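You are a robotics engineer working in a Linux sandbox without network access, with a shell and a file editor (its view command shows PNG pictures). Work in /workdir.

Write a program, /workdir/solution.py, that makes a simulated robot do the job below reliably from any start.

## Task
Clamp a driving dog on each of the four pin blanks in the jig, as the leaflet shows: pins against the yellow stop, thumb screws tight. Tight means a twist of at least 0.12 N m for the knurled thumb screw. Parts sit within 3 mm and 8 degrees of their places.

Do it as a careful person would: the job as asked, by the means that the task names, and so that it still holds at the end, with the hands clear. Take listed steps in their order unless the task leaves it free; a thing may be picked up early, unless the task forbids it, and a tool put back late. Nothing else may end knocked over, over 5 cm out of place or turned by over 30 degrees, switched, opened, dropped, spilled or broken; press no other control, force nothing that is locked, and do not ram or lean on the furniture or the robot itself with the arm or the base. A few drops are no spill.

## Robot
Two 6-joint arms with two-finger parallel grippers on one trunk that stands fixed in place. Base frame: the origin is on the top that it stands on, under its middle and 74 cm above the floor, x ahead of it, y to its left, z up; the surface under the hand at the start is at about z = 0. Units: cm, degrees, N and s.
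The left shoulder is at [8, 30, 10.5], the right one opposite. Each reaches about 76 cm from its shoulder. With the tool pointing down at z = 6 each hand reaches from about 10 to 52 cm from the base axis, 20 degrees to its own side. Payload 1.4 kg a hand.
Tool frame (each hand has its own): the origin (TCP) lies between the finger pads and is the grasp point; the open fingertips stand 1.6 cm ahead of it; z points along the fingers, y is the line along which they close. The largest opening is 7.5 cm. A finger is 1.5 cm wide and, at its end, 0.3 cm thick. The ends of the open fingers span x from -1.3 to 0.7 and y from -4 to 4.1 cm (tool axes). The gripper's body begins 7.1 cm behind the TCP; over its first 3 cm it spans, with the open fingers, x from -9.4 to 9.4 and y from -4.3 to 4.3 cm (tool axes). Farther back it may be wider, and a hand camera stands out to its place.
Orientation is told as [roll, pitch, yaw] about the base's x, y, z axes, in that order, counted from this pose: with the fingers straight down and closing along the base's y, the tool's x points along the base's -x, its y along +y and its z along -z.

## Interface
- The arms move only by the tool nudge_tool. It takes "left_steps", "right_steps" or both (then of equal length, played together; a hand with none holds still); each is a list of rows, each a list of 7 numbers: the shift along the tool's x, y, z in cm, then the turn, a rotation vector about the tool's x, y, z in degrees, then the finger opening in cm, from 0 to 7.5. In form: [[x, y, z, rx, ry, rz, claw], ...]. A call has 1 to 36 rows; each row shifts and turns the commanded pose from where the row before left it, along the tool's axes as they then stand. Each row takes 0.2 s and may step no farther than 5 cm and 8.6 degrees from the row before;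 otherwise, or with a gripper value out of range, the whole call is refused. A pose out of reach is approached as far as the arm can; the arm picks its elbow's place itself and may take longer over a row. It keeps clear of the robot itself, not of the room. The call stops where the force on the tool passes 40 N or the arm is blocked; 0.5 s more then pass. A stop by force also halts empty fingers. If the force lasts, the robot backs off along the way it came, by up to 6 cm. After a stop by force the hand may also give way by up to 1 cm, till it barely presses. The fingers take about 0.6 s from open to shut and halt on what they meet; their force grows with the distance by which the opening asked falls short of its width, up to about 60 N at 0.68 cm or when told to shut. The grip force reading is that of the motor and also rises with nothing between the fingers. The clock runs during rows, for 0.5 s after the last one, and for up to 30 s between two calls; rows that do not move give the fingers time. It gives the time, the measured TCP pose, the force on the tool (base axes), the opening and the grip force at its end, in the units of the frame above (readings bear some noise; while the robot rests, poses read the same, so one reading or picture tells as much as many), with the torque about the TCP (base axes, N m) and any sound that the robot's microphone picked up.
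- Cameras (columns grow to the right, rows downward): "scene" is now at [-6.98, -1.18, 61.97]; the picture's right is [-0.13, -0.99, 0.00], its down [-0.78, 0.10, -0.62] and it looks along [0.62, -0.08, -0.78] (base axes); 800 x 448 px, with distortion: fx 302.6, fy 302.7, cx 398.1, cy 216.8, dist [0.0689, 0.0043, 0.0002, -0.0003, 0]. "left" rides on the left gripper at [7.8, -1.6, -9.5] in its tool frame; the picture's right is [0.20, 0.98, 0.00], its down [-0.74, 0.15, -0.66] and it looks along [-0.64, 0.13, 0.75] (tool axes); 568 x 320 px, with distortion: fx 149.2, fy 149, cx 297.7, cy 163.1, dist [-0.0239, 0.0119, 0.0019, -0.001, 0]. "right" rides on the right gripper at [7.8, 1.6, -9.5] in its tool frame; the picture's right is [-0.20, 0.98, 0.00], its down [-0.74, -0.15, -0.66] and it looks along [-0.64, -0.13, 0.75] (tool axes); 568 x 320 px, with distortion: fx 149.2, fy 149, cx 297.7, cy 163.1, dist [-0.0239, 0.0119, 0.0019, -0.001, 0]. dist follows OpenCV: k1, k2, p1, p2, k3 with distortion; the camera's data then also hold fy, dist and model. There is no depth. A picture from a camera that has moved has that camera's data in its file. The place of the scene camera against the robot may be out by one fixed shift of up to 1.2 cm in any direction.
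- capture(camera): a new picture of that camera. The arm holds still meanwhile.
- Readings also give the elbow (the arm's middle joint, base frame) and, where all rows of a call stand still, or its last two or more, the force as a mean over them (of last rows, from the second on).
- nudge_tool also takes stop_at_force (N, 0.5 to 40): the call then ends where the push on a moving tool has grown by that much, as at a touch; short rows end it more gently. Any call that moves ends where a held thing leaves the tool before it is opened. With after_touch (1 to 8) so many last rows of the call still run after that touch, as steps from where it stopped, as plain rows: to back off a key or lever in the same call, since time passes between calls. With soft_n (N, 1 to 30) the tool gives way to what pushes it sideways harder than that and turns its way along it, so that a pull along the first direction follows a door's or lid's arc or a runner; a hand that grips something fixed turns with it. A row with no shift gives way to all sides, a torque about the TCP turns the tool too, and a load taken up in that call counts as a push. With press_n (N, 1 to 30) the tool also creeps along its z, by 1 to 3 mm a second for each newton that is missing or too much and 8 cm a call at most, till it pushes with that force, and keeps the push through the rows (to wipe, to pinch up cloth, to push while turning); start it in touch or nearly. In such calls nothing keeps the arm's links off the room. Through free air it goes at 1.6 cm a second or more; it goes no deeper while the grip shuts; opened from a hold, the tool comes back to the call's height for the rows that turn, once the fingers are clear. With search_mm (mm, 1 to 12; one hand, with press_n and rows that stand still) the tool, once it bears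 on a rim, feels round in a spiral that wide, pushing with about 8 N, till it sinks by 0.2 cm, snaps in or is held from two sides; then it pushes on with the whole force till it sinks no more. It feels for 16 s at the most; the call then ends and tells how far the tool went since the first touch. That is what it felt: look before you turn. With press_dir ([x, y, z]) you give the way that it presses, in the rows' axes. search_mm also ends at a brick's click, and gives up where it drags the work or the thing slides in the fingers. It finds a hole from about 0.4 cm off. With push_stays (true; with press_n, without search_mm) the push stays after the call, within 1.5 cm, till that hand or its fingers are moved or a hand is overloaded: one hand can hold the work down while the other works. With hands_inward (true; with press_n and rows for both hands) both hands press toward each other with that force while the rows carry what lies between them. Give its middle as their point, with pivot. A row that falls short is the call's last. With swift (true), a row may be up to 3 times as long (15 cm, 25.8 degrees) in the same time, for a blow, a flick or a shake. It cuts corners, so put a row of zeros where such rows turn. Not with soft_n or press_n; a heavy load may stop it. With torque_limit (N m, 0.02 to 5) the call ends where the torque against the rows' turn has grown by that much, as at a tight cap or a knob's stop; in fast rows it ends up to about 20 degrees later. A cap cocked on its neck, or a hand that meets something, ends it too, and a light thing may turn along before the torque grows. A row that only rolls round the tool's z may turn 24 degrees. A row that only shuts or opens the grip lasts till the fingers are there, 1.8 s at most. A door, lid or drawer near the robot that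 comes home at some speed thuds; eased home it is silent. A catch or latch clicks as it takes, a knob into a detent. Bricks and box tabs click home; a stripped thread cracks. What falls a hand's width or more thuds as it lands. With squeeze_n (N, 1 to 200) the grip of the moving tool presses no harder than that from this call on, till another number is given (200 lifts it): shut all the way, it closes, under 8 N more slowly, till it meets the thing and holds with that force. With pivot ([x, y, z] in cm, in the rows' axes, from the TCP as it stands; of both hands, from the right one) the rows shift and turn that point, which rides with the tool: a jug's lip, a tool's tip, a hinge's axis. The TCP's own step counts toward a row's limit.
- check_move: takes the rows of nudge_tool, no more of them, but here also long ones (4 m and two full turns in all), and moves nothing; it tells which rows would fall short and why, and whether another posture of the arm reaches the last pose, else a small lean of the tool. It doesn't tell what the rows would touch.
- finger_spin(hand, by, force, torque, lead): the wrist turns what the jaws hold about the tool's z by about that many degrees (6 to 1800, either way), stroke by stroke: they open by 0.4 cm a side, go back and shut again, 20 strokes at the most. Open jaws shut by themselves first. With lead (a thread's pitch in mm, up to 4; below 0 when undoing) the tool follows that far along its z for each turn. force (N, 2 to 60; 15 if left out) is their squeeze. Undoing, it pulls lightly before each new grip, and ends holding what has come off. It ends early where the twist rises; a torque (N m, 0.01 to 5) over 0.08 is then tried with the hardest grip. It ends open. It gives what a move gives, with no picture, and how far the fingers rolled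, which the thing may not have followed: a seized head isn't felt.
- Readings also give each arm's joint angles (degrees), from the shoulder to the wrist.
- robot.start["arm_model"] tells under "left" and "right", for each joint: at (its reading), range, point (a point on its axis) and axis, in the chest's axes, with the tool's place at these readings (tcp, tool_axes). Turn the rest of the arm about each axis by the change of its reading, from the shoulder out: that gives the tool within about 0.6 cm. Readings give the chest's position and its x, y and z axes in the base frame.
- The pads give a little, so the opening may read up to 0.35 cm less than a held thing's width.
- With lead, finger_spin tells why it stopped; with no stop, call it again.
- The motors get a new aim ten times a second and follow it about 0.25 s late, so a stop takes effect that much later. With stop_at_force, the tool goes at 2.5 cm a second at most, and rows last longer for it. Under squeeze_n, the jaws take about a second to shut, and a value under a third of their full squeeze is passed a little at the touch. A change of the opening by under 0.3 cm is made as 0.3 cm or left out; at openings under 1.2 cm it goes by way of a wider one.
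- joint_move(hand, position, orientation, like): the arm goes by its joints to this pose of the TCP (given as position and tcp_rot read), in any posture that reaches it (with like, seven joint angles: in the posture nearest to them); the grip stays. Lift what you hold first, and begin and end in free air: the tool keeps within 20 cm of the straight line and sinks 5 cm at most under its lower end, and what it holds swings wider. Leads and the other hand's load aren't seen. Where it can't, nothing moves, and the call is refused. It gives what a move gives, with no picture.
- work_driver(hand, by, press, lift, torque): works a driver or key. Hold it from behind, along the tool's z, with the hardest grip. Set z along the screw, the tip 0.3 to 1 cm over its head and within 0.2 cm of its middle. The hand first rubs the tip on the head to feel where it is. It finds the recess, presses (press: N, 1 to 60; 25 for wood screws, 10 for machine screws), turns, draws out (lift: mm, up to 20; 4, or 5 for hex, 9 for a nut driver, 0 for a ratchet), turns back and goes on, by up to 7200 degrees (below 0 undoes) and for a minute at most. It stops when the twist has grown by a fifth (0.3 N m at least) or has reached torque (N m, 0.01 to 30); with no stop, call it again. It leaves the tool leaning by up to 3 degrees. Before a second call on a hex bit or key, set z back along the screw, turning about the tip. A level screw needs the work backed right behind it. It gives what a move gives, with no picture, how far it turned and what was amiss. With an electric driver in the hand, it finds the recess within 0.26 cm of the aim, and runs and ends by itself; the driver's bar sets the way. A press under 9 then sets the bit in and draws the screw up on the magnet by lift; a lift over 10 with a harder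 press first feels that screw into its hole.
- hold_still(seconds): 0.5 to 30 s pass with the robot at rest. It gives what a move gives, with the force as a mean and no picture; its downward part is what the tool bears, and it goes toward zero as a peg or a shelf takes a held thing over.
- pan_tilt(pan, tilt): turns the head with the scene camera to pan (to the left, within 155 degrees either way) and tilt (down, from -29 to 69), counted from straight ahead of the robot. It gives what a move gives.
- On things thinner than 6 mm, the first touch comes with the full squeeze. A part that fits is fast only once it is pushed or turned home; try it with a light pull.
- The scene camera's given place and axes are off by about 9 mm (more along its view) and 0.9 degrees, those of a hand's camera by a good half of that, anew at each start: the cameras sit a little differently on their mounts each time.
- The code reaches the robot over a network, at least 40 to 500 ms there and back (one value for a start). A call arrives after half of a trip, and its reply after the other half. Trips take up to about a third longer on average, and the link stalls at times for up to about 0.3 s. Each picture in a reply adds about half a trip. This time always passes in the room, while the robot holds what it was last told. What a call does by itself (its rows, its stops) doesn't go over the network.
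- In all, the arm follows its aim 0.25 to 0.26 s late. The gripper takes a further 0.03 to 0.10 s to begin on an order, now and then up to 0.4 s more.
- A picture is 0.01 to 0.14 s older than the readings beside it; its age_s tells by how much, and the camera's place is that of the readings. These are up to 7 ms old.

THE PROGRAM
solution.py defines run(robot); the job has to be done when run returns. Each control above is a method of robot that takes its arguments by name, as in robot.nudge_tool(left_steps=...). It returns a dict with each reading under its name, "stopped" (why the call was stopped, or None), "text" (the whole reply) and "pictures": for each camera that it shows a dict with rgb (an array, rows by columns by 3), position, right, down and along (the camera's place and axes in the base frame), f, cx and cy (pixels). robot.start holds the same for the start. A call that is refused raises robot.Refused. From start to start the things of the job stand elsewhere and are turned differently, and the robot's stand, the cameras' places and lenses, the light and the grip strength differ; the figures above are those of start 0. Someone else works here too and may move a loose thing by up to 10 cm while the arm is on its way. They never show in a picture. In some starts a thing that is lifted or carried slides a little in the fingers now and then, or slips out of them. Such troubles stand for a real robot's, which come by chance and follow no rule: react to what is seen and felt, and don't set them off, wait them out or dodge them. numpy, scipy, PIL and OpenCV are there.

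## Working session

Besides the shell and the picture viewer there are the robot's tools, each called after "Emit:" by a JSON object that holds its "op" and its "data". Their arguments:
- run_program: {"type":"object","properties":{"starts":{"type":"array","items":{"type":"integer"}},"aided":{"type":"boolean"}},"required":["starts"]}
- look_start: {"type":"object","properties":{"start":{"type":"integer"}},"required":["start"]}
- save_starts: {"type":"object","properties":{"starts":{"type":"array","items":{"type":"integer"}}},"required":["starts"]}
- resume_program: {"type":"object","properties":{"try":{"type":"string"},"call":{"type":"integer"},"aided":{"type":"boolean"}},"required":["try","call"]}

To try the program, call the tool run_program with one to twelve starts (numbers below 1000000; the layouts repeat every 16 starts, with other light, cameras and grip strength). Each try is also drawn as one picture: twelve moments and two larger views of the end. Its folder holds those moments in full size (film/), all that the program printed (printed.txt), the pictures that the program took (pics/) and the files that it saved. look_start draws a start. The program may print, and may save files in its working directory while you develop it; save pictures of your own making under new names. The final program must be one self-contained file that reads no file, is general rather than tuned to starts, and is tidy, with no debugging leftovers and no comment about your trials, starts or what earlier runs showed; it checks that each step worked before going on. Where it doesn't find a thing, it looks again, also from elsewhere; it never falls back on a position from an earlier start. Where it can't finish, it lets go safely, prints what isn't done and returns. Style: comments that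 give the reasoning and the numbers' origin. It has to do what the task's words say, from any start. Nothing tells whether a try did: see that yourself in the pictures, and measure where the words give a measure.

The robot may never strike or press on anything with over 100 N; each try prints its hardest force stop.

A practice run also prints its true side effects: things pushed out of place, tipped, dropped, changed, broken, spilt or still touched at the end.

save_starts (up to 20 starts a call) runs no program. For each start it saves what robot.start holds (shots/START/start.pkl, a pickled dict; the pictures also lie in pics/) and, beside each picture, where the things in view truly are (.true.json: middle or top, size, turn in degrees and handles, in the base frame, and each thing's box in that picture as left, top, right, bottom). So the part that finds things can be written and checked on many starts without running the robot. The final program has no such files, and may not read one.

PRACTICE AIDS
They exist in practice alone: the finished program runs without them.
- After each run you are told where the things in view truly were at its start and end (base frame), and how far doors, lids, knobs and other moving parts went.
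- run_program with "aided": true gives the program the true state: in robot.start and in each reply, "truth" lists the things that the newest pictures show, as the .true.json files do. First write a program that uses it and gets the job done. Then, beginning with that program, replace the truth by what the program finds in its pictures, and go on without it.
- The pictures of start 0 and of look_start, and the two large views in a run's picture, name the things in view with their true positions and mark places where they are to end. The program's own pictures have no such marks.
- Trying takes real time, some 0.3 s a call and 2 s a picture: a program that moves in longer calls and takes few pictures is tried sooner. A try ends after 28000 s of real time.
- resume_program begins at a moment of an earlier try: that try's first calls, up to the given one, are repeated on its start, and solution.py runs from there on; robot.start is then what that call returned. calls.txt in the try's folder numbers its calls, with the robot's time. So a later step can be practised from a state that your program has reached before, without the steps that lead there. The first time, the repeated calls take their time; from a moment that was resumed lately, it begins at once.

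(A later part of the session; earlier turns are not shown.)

Emit:
{"op": "run_program", "data": {"starts": [320,321,322,323,326,327,328,330,332,333,334,335]}}

```text
start 320: the program ran to its end; ended at 2180 s after 942 calls; force stops 0; side effects: none; picture: runs/036_start320/film.png
truly, at the start (base frame, cm): tailed driving dog middle [20.6, -3.4, 3.7], turned -176.0 degrees; plain pin blank middle [79.5, 10.1, 2.6], turned -148.0 degrees; tailed driving dog middle [14.2, -3.9, 3.7], turned -176.0 degrees; plain pin blank middle [76.0, 7.8, 2.6], turned -148.0 degrees; tailed driving dog middle [21.0, -9.8, 3.7], turned -176.0 degrees; plain pin blank middle [72.4, 5.6, 2.6], turned -148.0 degrees; tailed driving dog middle [14.6, -10.3, 3.7], turned -176.0 degrees; plain pin blank middle [68.9, 3.3, 2.6], turned -148.0 degrees; knurled thumb screw middle [27.3, 15.3, 1.8], turned 152.0 degrees; knurled thumb screw middle [22.7, 17.7, 1.8], turned 152.0 degrees; knurled thumb screw middle [24.9, 10.7, 1.8], turned 152.0 degrees; knurled thumb screw middle [20.3, 13.1, 1.8], turned 152.0 degrees; screw block middle [23.8, 14.2, 0.9], turned 152.0 degrees; leaflet middle [64.5, -29.4, 13.3], turned -159.0 degrees; dog block middle [17.6, -6.8, 1.4], turned -176.0 degrees; pin rest middle [74.2, 6.7, 1.4], turned -148.0 degrees
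truly, at the end (base frame, cm): tailed driving dog middle [46.5, -5.4, 4.3], turned -179.0 degrees; plain pin blank middle [53.5, 0.0, 5.6], turned -180.0 degrees; tailed driving dog middle [32.5, -5.4, 4.3], turned -180.0 degrees; plain pin blank middle [46.5, 0.0, 5.6], turned -180.0 degrees; tailed driving dog middle [53.5, -5.4, 4.3], turned -179.0 degrees; plain pin blank middle [32.5, 0.0, 5.6], turned -180.0 degrees; tailed driving dog middle [39.5, -5.4, 4.3], turned -179.0 degrees; plain pin blank middle [39.5, 0.0, 5.6], turned -180.0 degrees; knurled thumb screw middle [46.5, -5.4, 7.6], turned 121.0 degrees; knurled thumb screw middle [53.5, -5.4, 7.6], turned 112.0 degrees; knurled thumb screw middle [32.5, -5.4, 7.6], turned 140.0 degrees; knurled thumb screw middle [39.5, -5.4, 7.6], turned 121.0 degrees; leaflet middle [64.5, -29.4, 13.3], turned -159.0 degrees; pin rest middle [71.4, 6.0, 1.4], turned -152.0 degrees; screw block middle [23.8, 14.1, 0.9], turned 153.0 degrees; dog block middle [17.6, -6.9, 1.4], turned -176.0 degrees
Done: 4 of 4 dogs seated, 4 of 4 pins against the stop, 4 of 4 screws tight
calls 942 views 244 real 3082 cpu 378

start 321: the program ran to its end; ended at 2916 s after 1090 calls; force stops 0; side effects: none; picture: runs/036_start321/film.png
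truly, at the start (base frame, cm): tailed driving dog middle [34.8, -43.9, 3.7], turned -92.0 degrees; plain pin blank middle [27.8, 26.2, 2.6], turned -83.0 degrees; tailed driving dog middle [34.5, -50.3, 3.7], turned -92.0 degrees; plain pin blank middle [28.3, 22.0, 2.6], turned -83.0 degrees; tailed driving dog middle [41.2, -44.2, 3.7], turned -92.0 degrees; plain pin blank middle [28.8, 17.9, 2.6], turned -83.0 degrees; tailed driving dog middle [40.9, -50.6, 3.7], turned -92.0 degrees; plain pin blank middle [29.3, 13.7, 2.6], turned -83.0 degrees; knurled thumb screw middle [23.0, -39.0, 1.8], turned -92.0 degrees; knurled thumb screw middle [22.8, -44.2, 1.8], turned -92.0 degrees; knurled thumb screw middle [28.2, -39.2, 1.8], turned -92.0 degrees; knurled thumb screw middle [28.0, -44.4, 1.8], turned -92.0 degrees; pin rest middle [28.6, 19.9, 1.4], turned -83.0 degrees; screw block middle [25.5, -41.7, 0.9], turned -92.0 degrees; dog block middle [37.8, -47.3, 1.4], turned -92.0 degrees; brown crate middle [67.0, 35.5, 5.2], turned -87.0 degrees
truly, at the end (base frame, cm): tailed driving dog middle [35.4, -6.5, 4.3], turned 88.0 degrees; plain pin blank middle [30.0, -6.5, 5.6], turned -90.0 degrees; tailed driving dog middle [35.4, -13.5, 4.3], turned 90.0 degrees; plain pin blank middle [30.0, -13.5, 5.6], turned -90.0 degrees; tailed driving dog middle [35.4, -27.5, 4.3], turned 90.0 degrees; plain pin blank middle [30.0, -20.5, 5.6], turned -90.0 degrees; tailed driving dog middle [35.4, -20.5, 4.3], turned 92.0 degrees; plain pin blank middle [30.0, -27.5, 5.6], turned -90.0 degrees; knurled thumb screw middle [35.4, -20.5, 7.6], turned -49.0 degrees; knurled thumb screw middle [35.4, -27.5, 7.6], turned -50.0 degrees; knurled thumb screw middle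 [35.4, -6.5, 7.6], turned -33.0 degrees; knurled thumb screw middle [35.4, -13.5, 7.6], turned -30.0 degrees; screw block middle [25.5, -41.7, 0.9], turned -92.0 degrees; pin rest middle [28.5, 19.9, 1.4], turned -83.0 degrees; dog block middle [37.8, -47.3, 1.4], turned -93.0 degrees; brown crate middle [67.0, 35.5, 5.2], turned -87.0 degrees
Trouble with a dog: right arm: stopped in row 12 (right hand): the held thing left the tool; the commanded pose is now the measured one
Trouble with a dog: right arm: stopped in row 11 (right hand): the held thing left the tool; the commanded pose is now the measured one
Trouble with a dog: the dog does not find its hole
Done: 4 of 4 dogs seated, 4 of 4 pins against the stop, 4 of 4 screws tight
calls 1090 views 328 real 3817 cpu 613

start 322: the program ran to its end; ended at 2182 s after 1033 calls; force stops 0; side effects: none; picture: runs/036_start322/film.png
truly, at the start (base frame, cm): tailed driving dog middle [16.3, -5.4, 3.7], turned -170.0 degrees; plain pin blank middle [79.9, 6.8, 2.6], turned -149.0 degrees; tailed driving dog middle [10.0, -6.5, 3.7], turned -170.0 degrees; plain pin blank middle [76.3, 4.6, 2.6], turned -149.0 degrees; tailed driving dog middle [17.3, -11.7, 3.7], turned -170.0 degrees; plain pin blank middle [72.7, 2.4, 2.6], turned -149.0 degrees; tailed driving dog middle [11.0, -12.8, 3.7], turned -170.0 degrees; plain pin blank middle [69.2, 0.2, 2.6], turned -149.0 degrees; knurled thumb screw middle [31.7, 19.3, 1.8], turned -163.0 degrees; knurled thumb screw middle [26.7, 17.7, 1.8], turned -163.0 degrees; knurled thumb screw middle [33.2, 14.3, 1.8], turned -163.0 degrees; knurled thumb screw middle [28.3, 12.8, 1.8], turned -163.0 degrees; screw block middle [30.0, 16.0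, 0.9], turned -163.0 degrees; dog block middle [13.6, -9.1, 1.4], turned -170.0 degrees; pin rest middle [74.5, 3.5, 1.4], turned -149.0 degrees
truly, at the end (base frame, cm): tailed driving dog middle [46.5, -5.4, 4.3], turned -179.0 degrees; plain pin blank middle [53.5, 0.0, 5.6], turned -180.0 degrees; tailed driving dog middle [32.5, -5.4, 4.3], turned -179.0 degrees; plain pin blank middle [46.5, 0.0, 5.6], turned -180.0 degrees; tailed driving dog middle [53.5, -5.4, 4.3], turned -180.0 degrees; plain pin blank middle [39.5, 0.0, 5.6], turned 0.0 degrees; tailed driving dog middle [39.5, -5.4, 4.3], turned -180.0 degrees; plain pin blank middle [32.5, 0.0, 5.6], turned 0.0 degrees; knurled thumb screw middle [32.5, -5.4, 7.6], turned 169.0 degrees; knurled thumb screw middle [53.5, -5.4, 7.6], turned 160.0 degrees; knurled thumb screw middle [39.5, -5.4, 7.6], turned 169.0 degrees; knurled thumb screw middle [46.5, -5.4, 7.6], turned 171.0 degrees; dog block middle [13.6, -9.1, 1.4], turned -170.0 degrees; screw block middle [30.0, 16.0, 0.9], turned -163.0 degrees
Done: 4 of 4 dogs seated, 4 of 4 pins against the stop, 4 of 4 screws tight
calls 1033 views 265 real 2839 cpu 296

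start 323: the program ran to its end; ended at 1863 s after 759 calls; force stops 0; side effects: none; picture: runs/036_start323/film.png
truly, at the start (base frame, cm): tailed driving dog middle [23.4, -60.8, 3.7], turned -73.0 degrees; plain pin blank middle [22.0, -0.7, 2.6], turned -97.0 degrees; tailed driving dog middle [25.3, -66.9, 3.7], turned -73.0 degrees; plain pin blank middle [21.4, -4.8, 2.6], turned -97.0 degrees; tailed driving dog middle [29.5, -58.9, 3.7], turned -73.0 degrees; plain pin blank middle [20.9, -9.0, 2.6], turned -97.0 degrees; tailed driving dog middle [31.4, -65.0, 3.7], turned -73.0 degrees; plain pin blank middle [20.4, -13.2, 2.6], turned -97.0 degrees; knurled thumb screw middle [2.2, -53.4, 1.8], turned -99.0 degrees; knurled thumb screw middle [1.4, -58.5, 1.8], turned -99.0 degrees; knurled thumb screw middle [7.3, -54.2, 1.8], turned -99.0 degrees; knurled thumb screw middle [6.5, -59.3, 1.8], turned -99.0 degrees; leaflet middle [49.2, -47.6, 13.3], turned -92.0 degrees; brown crate middle [57.0, 15.5, 5.2], turned -87.0 degrees; pin rest middle [21.2, -6.9, 1.4], turned -97.0 degrees; dog block middle [27.4, -62.9, 1.4], turned -73.0 degrees
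truly, at the end (base frame, cm): tailed driving dog middle [25.4, -33.5, 4.3], turned -89.0 degrees; plain pin blank middle [20.0, -47.5, 5.6], turned -90.0 degrees; tailed driving dog middle [25.4, -47.5, 4.3], turned -89.0 degrees; plain pin blank middle [20.0, -40.5, 5.6], turned -90.0 degrees; tailed driving dog middle [25.4, -26.5, 4.3], turned 91.0 degrees; plain pin blank middle [20.0, -26.5, 5.6], turned -90.0 degrees; tailed driving dog middle [25.4, -40.5, 4.3], turned -88.0 degrees; plain pin blank middle [20.0, -33.5, 5.6], turned -90.0 degrees; knurled thumb screw middle [25.4, -47.5, 7.6], turned -48.0 degrees; knurled thumb screw middle [25.4, -40.5, 7.6], turned -47.0 degrees; knurled thumb screw middle [25.4, -26.5, 7.6], turned 1.0 degrees; screw block middle [4.4, -56.4, 0.9], turned -99.0 degrees; brown crate middle [57.0, 15.5, 5.2], turned -87.0 degrees; dog block middle [27.4, -62.8, 1.4], turned -73.0 degrees; leaflet middle [49.2, -47.6, 13.3], turned -92.0 degrees; pin rest middle [21.2, -6.9, 1.4], turned -97.0 degrees
Trouble with a dog: the dog has slid in the fingers
Done: 4 of 4 dogs seated, 4 of 4 pins against the stop, 4 of 4 screws tight
calls 759 views 223 real 2632 cpu 302

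start 326: the program ran to its end; ended at 1868 s after 725 calls; force stops 0; side effects: none; picture: runs/036_start326/film.png
truly, at the start (base frame, cm): tailed driving dog middle [35.5, -58.8, 3.7], turned -89.0 degrees; plain pin blank middle [36.9, -3.7, 2.6], turned -115.0 degrees; tailed driving dog middle [35.6, -65.2, 3.7], turned -89.0 degrees; plain pin blank middle [35.1, -7.5, 2.6], turned -115.0 degrees; tailed driving dog middle [41.9, -58.7, 3.7], turned -89.0 degrees; plain pin blank middle [33.3, -11.3, 2.6], turned -115.0 degrees; tailed driving dog middle [42.0, -65.1, 3.7], turned -89.0 degrees; plain pin blank middle [31.6, -15.1, 2.6], turned -115.0 degrees; knurled thumb screw middle [22.6, -59.5, 1.8], turned -77.0 degrees; knurled thumb screw middle [23.7, -64.6, 1.8], turned -77.0 degrees; knurled thumb screw middle [27.6, -58.4, 1.8], turned -77.0 degrees; knurled thumb screw middle [28.8, -63.4, 1.8], turned -77.0 degrees; leaflet middle [57.2, -32.0, 13.3], turned -87.0 degrees; pin rest middle [34.2, -9.4, 1.4], turned -115.0 degrees; brown crate middle [67.0, 15.5, 5.2], turned -87.0 degrees; dog block middle [38.8, -62.0, 1.4], turned -89.0 degrees
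truly, at the end (base frame, cm): tailed driving dog middle [35.4, -33.5, 4.3], turned -89.0 degrees; plain pin blank middle [30.0, -47.5, 5.6], turned -90.0 degrees; tailed driving dog middle [35.4, -40.5, 4.3], turned -90.0 degrees; plain pin blank middle [30.0, -40.5, 5.6], turned -90.0 degrees; tailed driving dog middle [35.4, -26.5, 4.3], turned 91.0 degrees; plain pin blank middle [30.0, -33.5, 5.6], turned -90.0 degrees; tailed driving dog middle [35.4, -47.5, 4.3], turned -90.0 degrees; plain pin blank middle [30.0, -26.5, 5.6], turned -90.0 degrees; knurled thumb screw middle [35.4, -33.5, 7.6], turned -39.0 degrees; knurled thumb screw middle [35.4, -26.5, 7.6], turned 1.0 degrees; knurled thumb screw middle [35.4, -40.5, 7.6], turned 169.0 degrees; knurled thumb screw middle [35.4, -47.5, 7.6], turned -50.0 degrees; pin rest middle [34.2, -9.5, 1.4], turned -115.0 degrees; brown crate middle [67.0, 15.5, 5.2], turned -87.0 degrees
Done: 4 of 4 dogs seated, 4 of 4 pins against the stop, 4 of 4 screws tight
calls 725 views 219 real 2793 cpu 349

start 327: the program ran to its end; ended at 1989 s after 740 calls; force stops 0; side effects: none; picture: runs/036_start327/film.png
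truly, at the start (base frame, cm): tailed driving dog middle [33.4, -40.0, 3.7], turned -75.0 degrees; plain pin blank middle [35.0, 27.9, 2.6], turned -123.0 degrees; tailed driving dog middle [35.0, -46.2, 3.7], turned -75.0 degrees; plain pin blank middle [32.7, 24.4, 2.6], turned -123.0 degrees; tailed driving dog middle [39.6, -38.4, 3.7], turned -75.0 degrees; plain pin blank middle [30.5, 20.8, 2.6], turned -123.0 degrees; tailed driving dog middle [41.2, -44.6, 3.7], turned -75.0 degrees; plain pin blank middle [28.2, 17.3, 2.6], turned -123.0 degrees; knurled thumb screw middle [15.6, -40.5, 1.8], turned -73.0 degrees; knurled thumb screw middle [17.0, -45.4, 1.8], turned -73.0 degrees; knurled thumb screw middle [20.5, -39.0, 1.8], turned -73.0 degrees; knurled thumb screw middle [22.0, -44.0, 1.8], turned -73.0 degrees; pin rest middle [31.6, 22.6, 1.4], turned -123.0 degrees; screw block middle [18.8, -42.2, 0.9], turned -73.0 degrees; dog block middle [37.3, -42.3, 1.4], turned -75.0 degrees; brown crate middle [67.0, 35.5, 5.2], turned -87.0 degrees
truly, at the end (base frame, cm): tailed driving dog middle [35.4, -27.5, 4.3], turned -88.0 degrees; plain pin blank middle [30.0, -13.5, 5.6], turned -90.0 degrees; tailed driving dog middle [35.4, -6.5, 4.3], turned 91.0 degrees; plain pin blank middle [30.0, -6.5, 5.6], turned -90.0 degrees; tailed driving dog middle [35.4, -20.5, 4.3], turned -89.0 degrees; plain pin blank middle [30.0, -20.5, 5.6], turned -90.0 degrees; tailed driving dog middle [35.4, -13.5, 4.3], turned 91.0 degrees; plain pin blank middle [30.0, -27.5, 5.6], turned 90.0 degrees; knurled thumb screw middle [35.4, -27.5, 7.6], turned 11.0 degrees; knurled thumb screw middle [35.4, -20.5, 7.6], turned 1.0 degrees; knurled thumb screw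 middle [35.4, -6.5, 7.6], turned -70.0 degrees; knurled thumb screw middle [35.4, -13.5, 7.6], turned -9.0 degrees; screw block middle [18.8, -42.2, 0.9], turned -74.0 degrees; pin rest middle [31.6, 22.6, 1.4], turned -123.0 degrees; dog block middle [37.3, -42.3, 1.4], turned -75.0 degrees; brown crate middle [67.0, 35.5, 5.2], turned -87.0 degrees
Trouble with a screw: right arm: out of reach
Done: 4 of 4 dogs seated, 4 of 4 pins against the stop, 4 of 4 screws tight
calls 740 views 218 real 2765 cpu 326

start 328: the program ran to its end; ended at 1775 s after 773 calls; force stops 0; side effects: none; picture: runs/036_start328/film.png
truly, at the start (base frame, cm): tailed driving dog middle [34.5, -42.9, 3.7], turned -77.0 degrees; plain pin blank middle [29.1, 32.0, 2.6], turned -117.0 degrees; tailed driving dog middle [35.9, -49.2, 3.7], turned -77.0 degrees; plain pin blank middle [27.2, 28.2, 2.6], turned -117.0 degrees; tailed driving dog middle [40.7, -41.5, 3.7], turned -77.0 degrees; plain pin blank middle [25.3, 24.5, 2.6], turned -117.0 degrees; tailed driving dog middle [42.1, -47.7, 3.7], turned -77.0 degrees; plain pin blank middle [23.3, 20.8, 2.6], turned -117.0 degrees; knurled thumb screw middle [15.2, -37.0, 1.8], turned -92.0 degrees; knurled thumb screw middle [15.0, -42.2, 1.8], turned -92.0 degrees; knurled thumb screw middle [20.4, -37.3, 1.8], turned -92.0 degrees; knurled thumb screw middle [20.2, -42.4, 1.8], turned -92.0 degrees; pin rest middle [26.2, 26.4, 1.4], turned -117.0 degrees; screw block middle [17.7, -39.7, 0.9], turned -92.0 degrees; dog block middle [38.3, -45.3, 1.4], turned -77.0 degrees; brown crate middle [67.0, 35.5, 5.2], turned -87.0 degrees
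truly, at the end (base frame, cm): tailed driving dog middle [35.4, -20.5, 4.3], turned 89.0 degrees; plain pin blank middle [30.0, -20.5, 5.6], turned -90.0 degrees; tailed driving dog middle [35.4, -6.5, 4.3], turned 92.0 degrees; plain pin blank middle [30.0, -6.5, 5.6], turned -90.0 degrees; tailed driving dog middle [35.4, -27.5, 4.3], turned 88.0 degrees; plain pin blank middle [30.0, -13.5, 5.6], turned -90.0 degrees; tailed driving dog middle [35.4, -13.5, 4.3], turned 89.0 degrees; plain pin blank middle [30.0, -27.5, 5.6], turned -90.0 degrees; knurled thumb screw middle [35.4, -13.5, 7.6], turned 119.0 degrees; knurled thumb screw middle [35.4, -27.5, 7.6], turned 137.0 degrees; knurled thumb screw middle [35.4, -20.5, 7.6], turned 69.0 degrees; knurled thumb screw middle [35.4, -6.5, 7.6], turned -29.0 degrees; screw block middle [17.8, -39.8, 0.9], turned -93.0 degrees; pin rest middle [26.2, 26.3, 1.4], turned -117.0 degrees; dog block middle [38.3, -45.3, 1.4], turned -77.0 degrees; brown crate middle [67.0, 35.5, 5.2], turned -87.0 degrees
Trouble with a screw: the fingers do not get round the screw
Trouble with a screw: right arm: out of reach
Done: 4 of 4 dogs seated, 4 of 4 pins against the stop, 4 of 4 screws tight
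calls 773 views 218 real 2600 cpu 299

start 330: the program ran to its end; ended at 2105 s after 828 calls; force stops 0; side effects: none; picture: runs/036_start330/film.png
truly, at the start (base frame, cm): tailed driving dog middle [34.5, -43.9, 3.7], turned -98.0 degrees; plain pin blank middle [30.3, 29.4, 2.6], turned -82.0 degrees; tailed driving dog middle [33.6, -50.3, 3.7], turned -98.0 degrees; plain pin blank middle [30.9, 25.2, 2.6], turned -82.0 degrees; tailed driving dog middle [40.9, -44.9, 3.7], turned -98.0 degrees; plain pin blank middle [31.5, 21.0, 2.6], turned -82.0 degrees; tailed driving dog middle [39.9, -51.2, 3.7], turned -98.0 degrees; plain pin blank middle [32.1, 16.9, 2.6], turned -82.0 degrees; knurled thumb screw middle [18.4, -42.2, 1.8], turned -65.0 degrees; knurled thumb screw middle [20.6, -46.9, 1.8], turned -65.0 degrees; knurled thumb screw middle [23.1, -39.9, 1.8], turned -65.0 degrees; knurled thumb screw middle [25.3, -44.6, 1.8], turned -65.0 degrees; pin rest middle [31.2, 23.1, 1.4], turned -82.0 degrees; screw block middle [21.8, -43.4, 0.9], turned -65.0 degrees; dog block middle [37.2, -47.6, 1.4], turned -98.0 degrees; brown crate middle [67.0, 35.5, 5.2], turned -87.0 degrees
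truly, at the end (base frame, cm): tailed driving dog middle [35.4, -20.5, 4.3], turned 91.0 degrees; plain pin blank middle [30.0, -6.5, 5.6], turned -90.0 degrees; tailed driving dog middle [35.4, -6.5, 4.3], turned 89.0 degrees; plain pin blank middle [30.0, -20.5, 5.6], turned -90.0 degrees; tailed driving dog middle [35.4, -27.5, 4.3], turned 91.0 degrees; plain pin blank middle [30.0, -13.5, 5.6], turned -90.0 degrees; tailed driving dog middle [35.4, -13.5, 4.3], turned 88.0 degrees; plain pin blank middle [30.0, -27.5, 5.6], turned -90.0 degrees; knurled thumb screw middle [35.4, -13.5, 7.6], turned 139.0 degrees; knurled thumb screw middle [35.4, -6.5, 7.6], turned 19.0 degrees; knurled thumb screw middle [35.4, -20.5, 7.6], turned -19.0 degrees; knurled thumb screw middle [35.4, -27.5, 7.6], turned -20.0 degrees; screw block middle [21.8, -43.4, 0.9], turned -65.0 degrees; pin rest middle [31.2, 23.1, 1.4], turned -82.0 degrees; dog block middle [37.2, -47.6, 1.4], turned -98.0 degrees; brown crate middle [67.0, 35.5, 5.2], turned -87.0 degrees
Trouble with a dog: right arm: stopped in row 10 (right hand): the held thing left the tool; the commanded pose is now the measured one
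Trouble with a dog: right arm: stopped in row 8 (right hand): the held thing left the tool; the commanded pose is now the measured one
Trouble with a screw: right arm: out of reach
Trouble with a screw: the fingers do not get round the screw
Trouble with a screw: the fingers do not get round the screw
Done: 4 of 4 dogs seated, 4 of 4 pins against the stop, 4 of 4 screws tight
calls 828 views 241 real 3382 cpu 528

start 332: the program ran to its end; ended at 1856 s after 746 calls; force stops 0; side effects: none; picture: runs/036_start332/film.png
truly, at the start (base frame, cm): tailed driving dog middle [24.8, -59.3, 3.7], turned -102.0 degrees; plain pin blank middle [21.7, -0.7, 2.6], turned -102.0 degrees; tailed driving dog middle [23.5, -65.5, 3.7], turned -102.0 degrees; plain pin blank middle [20.8, -4.8, 2.6], turned -102.0 degrees; tailed driving dog middle [31.1, -60.6, 3.7], turned -102.0 degrees; plain pin blank middle [19.9, -8.9, 2.6], turned -102.0 degrees; tailed driving dog middle [29.8, -66.9, 3.7], turned -102.0 degrees; plain pin blank middle [19.0, -13.0, 2.6], turned -102.0 degrees; knurled thumb screw middle [7.5, -56.6, 1.8], turned -89.0 degrees; knurled thumb screw middle [7.5, -61.8, 1.8], turned -89.0 degrees; knurled thumb screw middle [12.7, -56.6, 1.8], turned -89.0 degrees; knurled thumb screw middle [12.7, -61.8, 1.8], turned -89.0 degrees; screw block middle [10.1, -59.2, 0.9], turned -89.0 degrees; dog block middle [27.3, -63.1, 1.4], turned -102.0 degrees; brown crate middle [57.0, 15.5, 5.2], turned -87.0 degrees; pin rest middle [20.4, -6.9, 1.4], turned -102.0 degrees
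truly, at the end (base frame, cm): tailed driving dog middle [25.4, -26.5, 4.3], turned 91.0 degrees; plain pin blank middle [20.0, -33.5, 5.6], turned 90.0 degrees; tailed driving dog middle [25.4, -33.5, 4.3], turned -88.0 degrees; plain pin blank middle [20.0, -26.5, 5.6], turned 90.0 degrees; tailed driving dog middle [25.4, -40.5, 4.3], turned -89.0 degrees; plain pin blank middle [20.0, -40.5, 5.6], turned 90.0 degrees; knurled thumb screw middle [25.4, -40.5, 7.6], turned -28.0 degrees; knurled thumb screw middle [25.4, -33.5, 7.6], turned -8.0 degrees; knurled thumb screw middle [25.4, -26.5, 7.6], turned -7.0 degrees; screw block middle [10.1, -59.2, 0.9], turned -89.0 degrees; brown crate middle [57.0, 15.5, 5.2], turned -87.0 degrees; dog block middle [27.3, -63.1, 1.4], turned -102.0 degrees; pin rest middle [20.4, -6.9, 1.4], turned -102.0 degrees
Done: 4 of 4 dogs seated, 4 of 4 pins against the stop, 4 of 4 screws tight
calls 746 views 223 real 2882 cpu 370

start 333: the program ran to its end; ended at 1884 s after 736 calls; force stops 0; side effects: none; picture: runs/036_start333/film.png
truly, at the start (base frame, cm): tailed driving dog middle [34.0, -37.9, 3.7], turned -95.0 degrees; plain pin blank middle [33.8, 25.9, 2.6], turned -100.0 degrees; tailed driving dog middle [33.5, -44.3, 3.7], turned -95.0 degrees; plain pin blank middle [33.1, 21.8, 2.6], turned -100.0 degrees; tailed driving dog middle [40.4, -38.5, 3.7], turned -95.0 degrees; plain pin blank middle [32.3, 17.7, 2.6], turned -100.0 degrees; tailed driving dog middle [39.8, -44.9, 3.7], turned -95.0 degrees; plain pin blank middle [31.5, 13.5, 2.6], turned -100.0 degrees; knurled thumb screw middle [19.8, -41.2, 1.8], turned -116.0 degrees; knurled thumb screw middle [17.5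, -45.8, 1.8], turned -116.0 degrees; knurled thumb screw middle [24.4, -43.5, 1.8], turned -116.0 degrees; knurled thumb screw middle [22.1, -48.2, 1.8], turned -116.0 degrees; screw block middle [21.0, -44.7, 0.9], turned -116.0 degrees; pin rest middle [32.7, 19.7, 1.4], turned -100.0 degrees; dog block middle [36.9, -41.4, 1.4], turned -95.0 degrees; brown crate middle [67.0, 35.5, 5.2], turned -87.0 degrees
truly, at the end (base frame, cm): tailed driving dog middle [35.4, -27.5, 4.3], turned 91.0 degrees; plain pin blank middle [30.0, -6.5, 5.6], turned -90.0 degrees; tailed driving dog middle [35.4, -6.5, 4.3], turned 91.0 degrees; plain pin blank middle [30.0, -13.5, 5.6], turned -90.0 degrees; tailed driving dog middle [35.4, -13.5, 4.3], turned -90.0 degrees; plain pin blank middle [30.0, -27.5, 5.6], turned -90.0 degrees; tailed driving dog middle [35.4, -20.5, 4.3], turned 90.0 degrees; plain pin blank middle [30.0, -20.5, 5.6], turned 90.0 degrees; knurled thumb screw middle [35.4, -20.5, 7.6], turned -59.0 degrees; knurled thumb screw middle [35.4, -27.5, 7.6], turned -69.0 degrees; knurled thumb screw middle [35.4, -13.5, 7.6], turned -50.0 degrees; knurled thumb screw middle [35.4, -6.5, 7.6], turned -27.0 degrees; screw block middle [21.0, -44.7, 0.9], turned -116.0 degrees; dog block middle [36.9, -41.4, 1.4], turned -95.0 degrees; pin rest middle [32.7, 19.7, 1.4], turned -100.0 degrees; brown crate middle [67.0, 35.5, 5.2], turned -87.0 degrees
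Done: 4 of 4 dogs seated, 4 of 4 pins against the stop, 4 of 4 screws tight
calls 736 views 219 real 2924 cpu 378

start 334: the program ran to its end; ended at 2371 s after 987 calls; force stops 0; side effects: none; picture: runs/036_start334/film.png
truly, at the start (base frame, cm): tailed driving dog middle [15.6, -6.2, 3.7], turned -166.0 degrees; plain pin blank middle [79.7, 13.2, 2.6], turned -161.0 degrees; tailed driving dog middle [9.4, -7.8, 3.7], turned -166.0 degrees; plain pin blank middle [75.7, 11.8, 2.6], turned -161.0 degrees; tailed driving dog middle [17.1, -12.4, 3.7], turned -166.0 degrees; plain pin blank middle [71.8, 10.4, 2.6], turned -161.0 degrees; tailed driving dog middle [10.9, -14.0, 3.7], turned -166.0 degrees; plain pin blank middle [67.8, 9.0, 2.6], turned -161.0 degrees; knurled thumb screw middle [25.1, 17.9, 1.8], turned -180.0 degrees; knurled thumb screw middle [19.9, 17.9, 1.8], turned -180.0 degrees; knurled thumb screw middle [25.1, 12.7, 1.8], turned -180.0 degrees; knurled thumb screw middle [19.9, 12.7, 1.8], turned -180.0 degrees; screw block middle [22.5, 15.3, 0.9], turned -180.0 degrees; dog block middle [13.3, -10.1, 1.4], turned -166.0 degrees; pin rest middle [73.8, 11.1, 1.4], turned -161.0 degrees
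truly, at the end (base frame, cm): tailed driving dog middle [53.5, -5.4, 4.3], turned -179.0 degrees; plain pin blank middle [53.5, 0.1, 5.6], turned -180.0 degrees; tailed driving dog middle [39.5, -5.4, 4.3], turned -179.0 degrees; plain pin blank middle [46.5, 0.0, 5.6], turned -180.0 degrees; tailed driving dog middle [46.5, -5.4, 4.3], turned -180.0 degrees; plain pin blank middle [32.5, 0.0, 5.6], turned -180.0 degrees; tailed driving dog middle [32.5, -5.4, 4.3], turned -179.0 degrees; plain pin blank middle [39.5, 0.0, 5.6], turned -180.0 degrees; knurled thumb screw middle [53.5, -5.4, 7.6], turned 143.0 degrees; knurled thumb screw middle [46.5, -5.4, 7.6], turned 140.0 degrees; knurled thumb screw middle [39.5, -5.4, 7.6], turned 162.0 degrees; knurled thumb screw middle [32.5, -5.4, 7.6], turned -158.0 degrees; dog block middle [13.3, -10.1, 1.4], turned -166.0 degrees; screw block middle [22.5, 15.2, 0.9], turned -180.0 degrees
Trouble with a screw: right arm: stopped in row 5 (right hand): the held thing left the tool; the commanded pose is now the measured one
Done: 4 of 4 dogs seated, 4 of 4 pins against the stop, 4 of 4 screws tight
calls 987 views 265 real 3208 cpu 391

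start 335: the program ran to its end; ended at 2054 s after 900 calls; force stops 0; side effects: none; picture: runs/036_start335/film.png
truly, at the start (base frame, cm): tailed driving dog middle [20.2, -5.9, 3.7], turned 175.0 degrees; plain pin blank middle [81.1, 12.4, 2.6], turned 169.0 degrees; tailed driving dog middle [13.9, -5.3, 3.7], turned 175.0 degrees; plain pin blank middle [77.0, 13.2, 2.6], turned 169.0 degrees; tailed driving dog middle [19.7, -12.3, 3.7], turned 175.0 degrees; plain pin blank middle [72.9, 14.0, 2.6], turned 169.0 degrees; tailed driving dog middle [13.3, -11.7, 3.7], turned 175.0 degrees; plain pin blank middle [68.7, 14.7, 2.6], turned 169.0 degrees; knurled thumb screw middle [24.4, 19.1, 1.8], turned -172.0 degrees; knurled thumb screw middle [19.3, 18.4, 1.8], turned -172.0 degrees; knurled thumb screw middle [25.2, 13.9, 1.8], turned -172.0 degrees; knurled thumb screw middle [20.0, 13.2, 1.8], turned -172.0 degrees; screw block middle [22.2, 16.2, 0.9], turned -172.0 degrees; leaflet middle [54.4, -23.5, 13.3], turned -174.0 degrees; dog block middle [16.8, -8.8, 1.4], turned 175.0 degrees; pin rest middle [74.9, 13.6, 1.4], turned 169.0 degrees
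truly, at the end (base frame, cm): tailed driving dog middle [53.5, -5.4, 4.3], turned -180.0 degrees; plain pin blank middle [53.5, 0.0, 5.6], turned -180.0 degrees; tailed driving dog middle [32.5, -5.4, 4.3], turned 179.0 degrees; plain pin blank middle [46.5, 0.0, 5.6], turned -180.0 degrees; tailed driving dog middle [46.5, -5.4, 4.3], turned -179.0 degrees; plain pin blank middle [39.5, 0.0, 5.6], turned -180.0 degrees; tailed driving dog middle [39.5, -5.4, 4.3], turned -180.0 degrees; plain pin blank middle [32.5, 0.0, 5.6], turned 0.0 degrees; knurled thumb screw middle [32.5, -5.4, 7.6], turned 158.0 degrees; knurled thumb screw middle [53.5, -5.4, 7.6], turned 140.0 degrees; knurled thumb screw middle [46.5, -5.4, 7.6], turned 151.0 degrees; knurled thumb screw middle [39.5, -5.4, 7.6], turned 160.0 degrees; screw block middle [22.2, 16.1, 0.9], turned -171.0 degrees; dog block middle [16.8, -8.8, 1.4], turned 175.0 degrees; leaflet middle [54.4, -23.5, 13.3], turned -174.0 degrees
Done: 4 of 4 dogs seated, 4 of 4 pins against the stop, 4 of 4 screws tight
calls 900 views 241 real 2712 cpu 287
```

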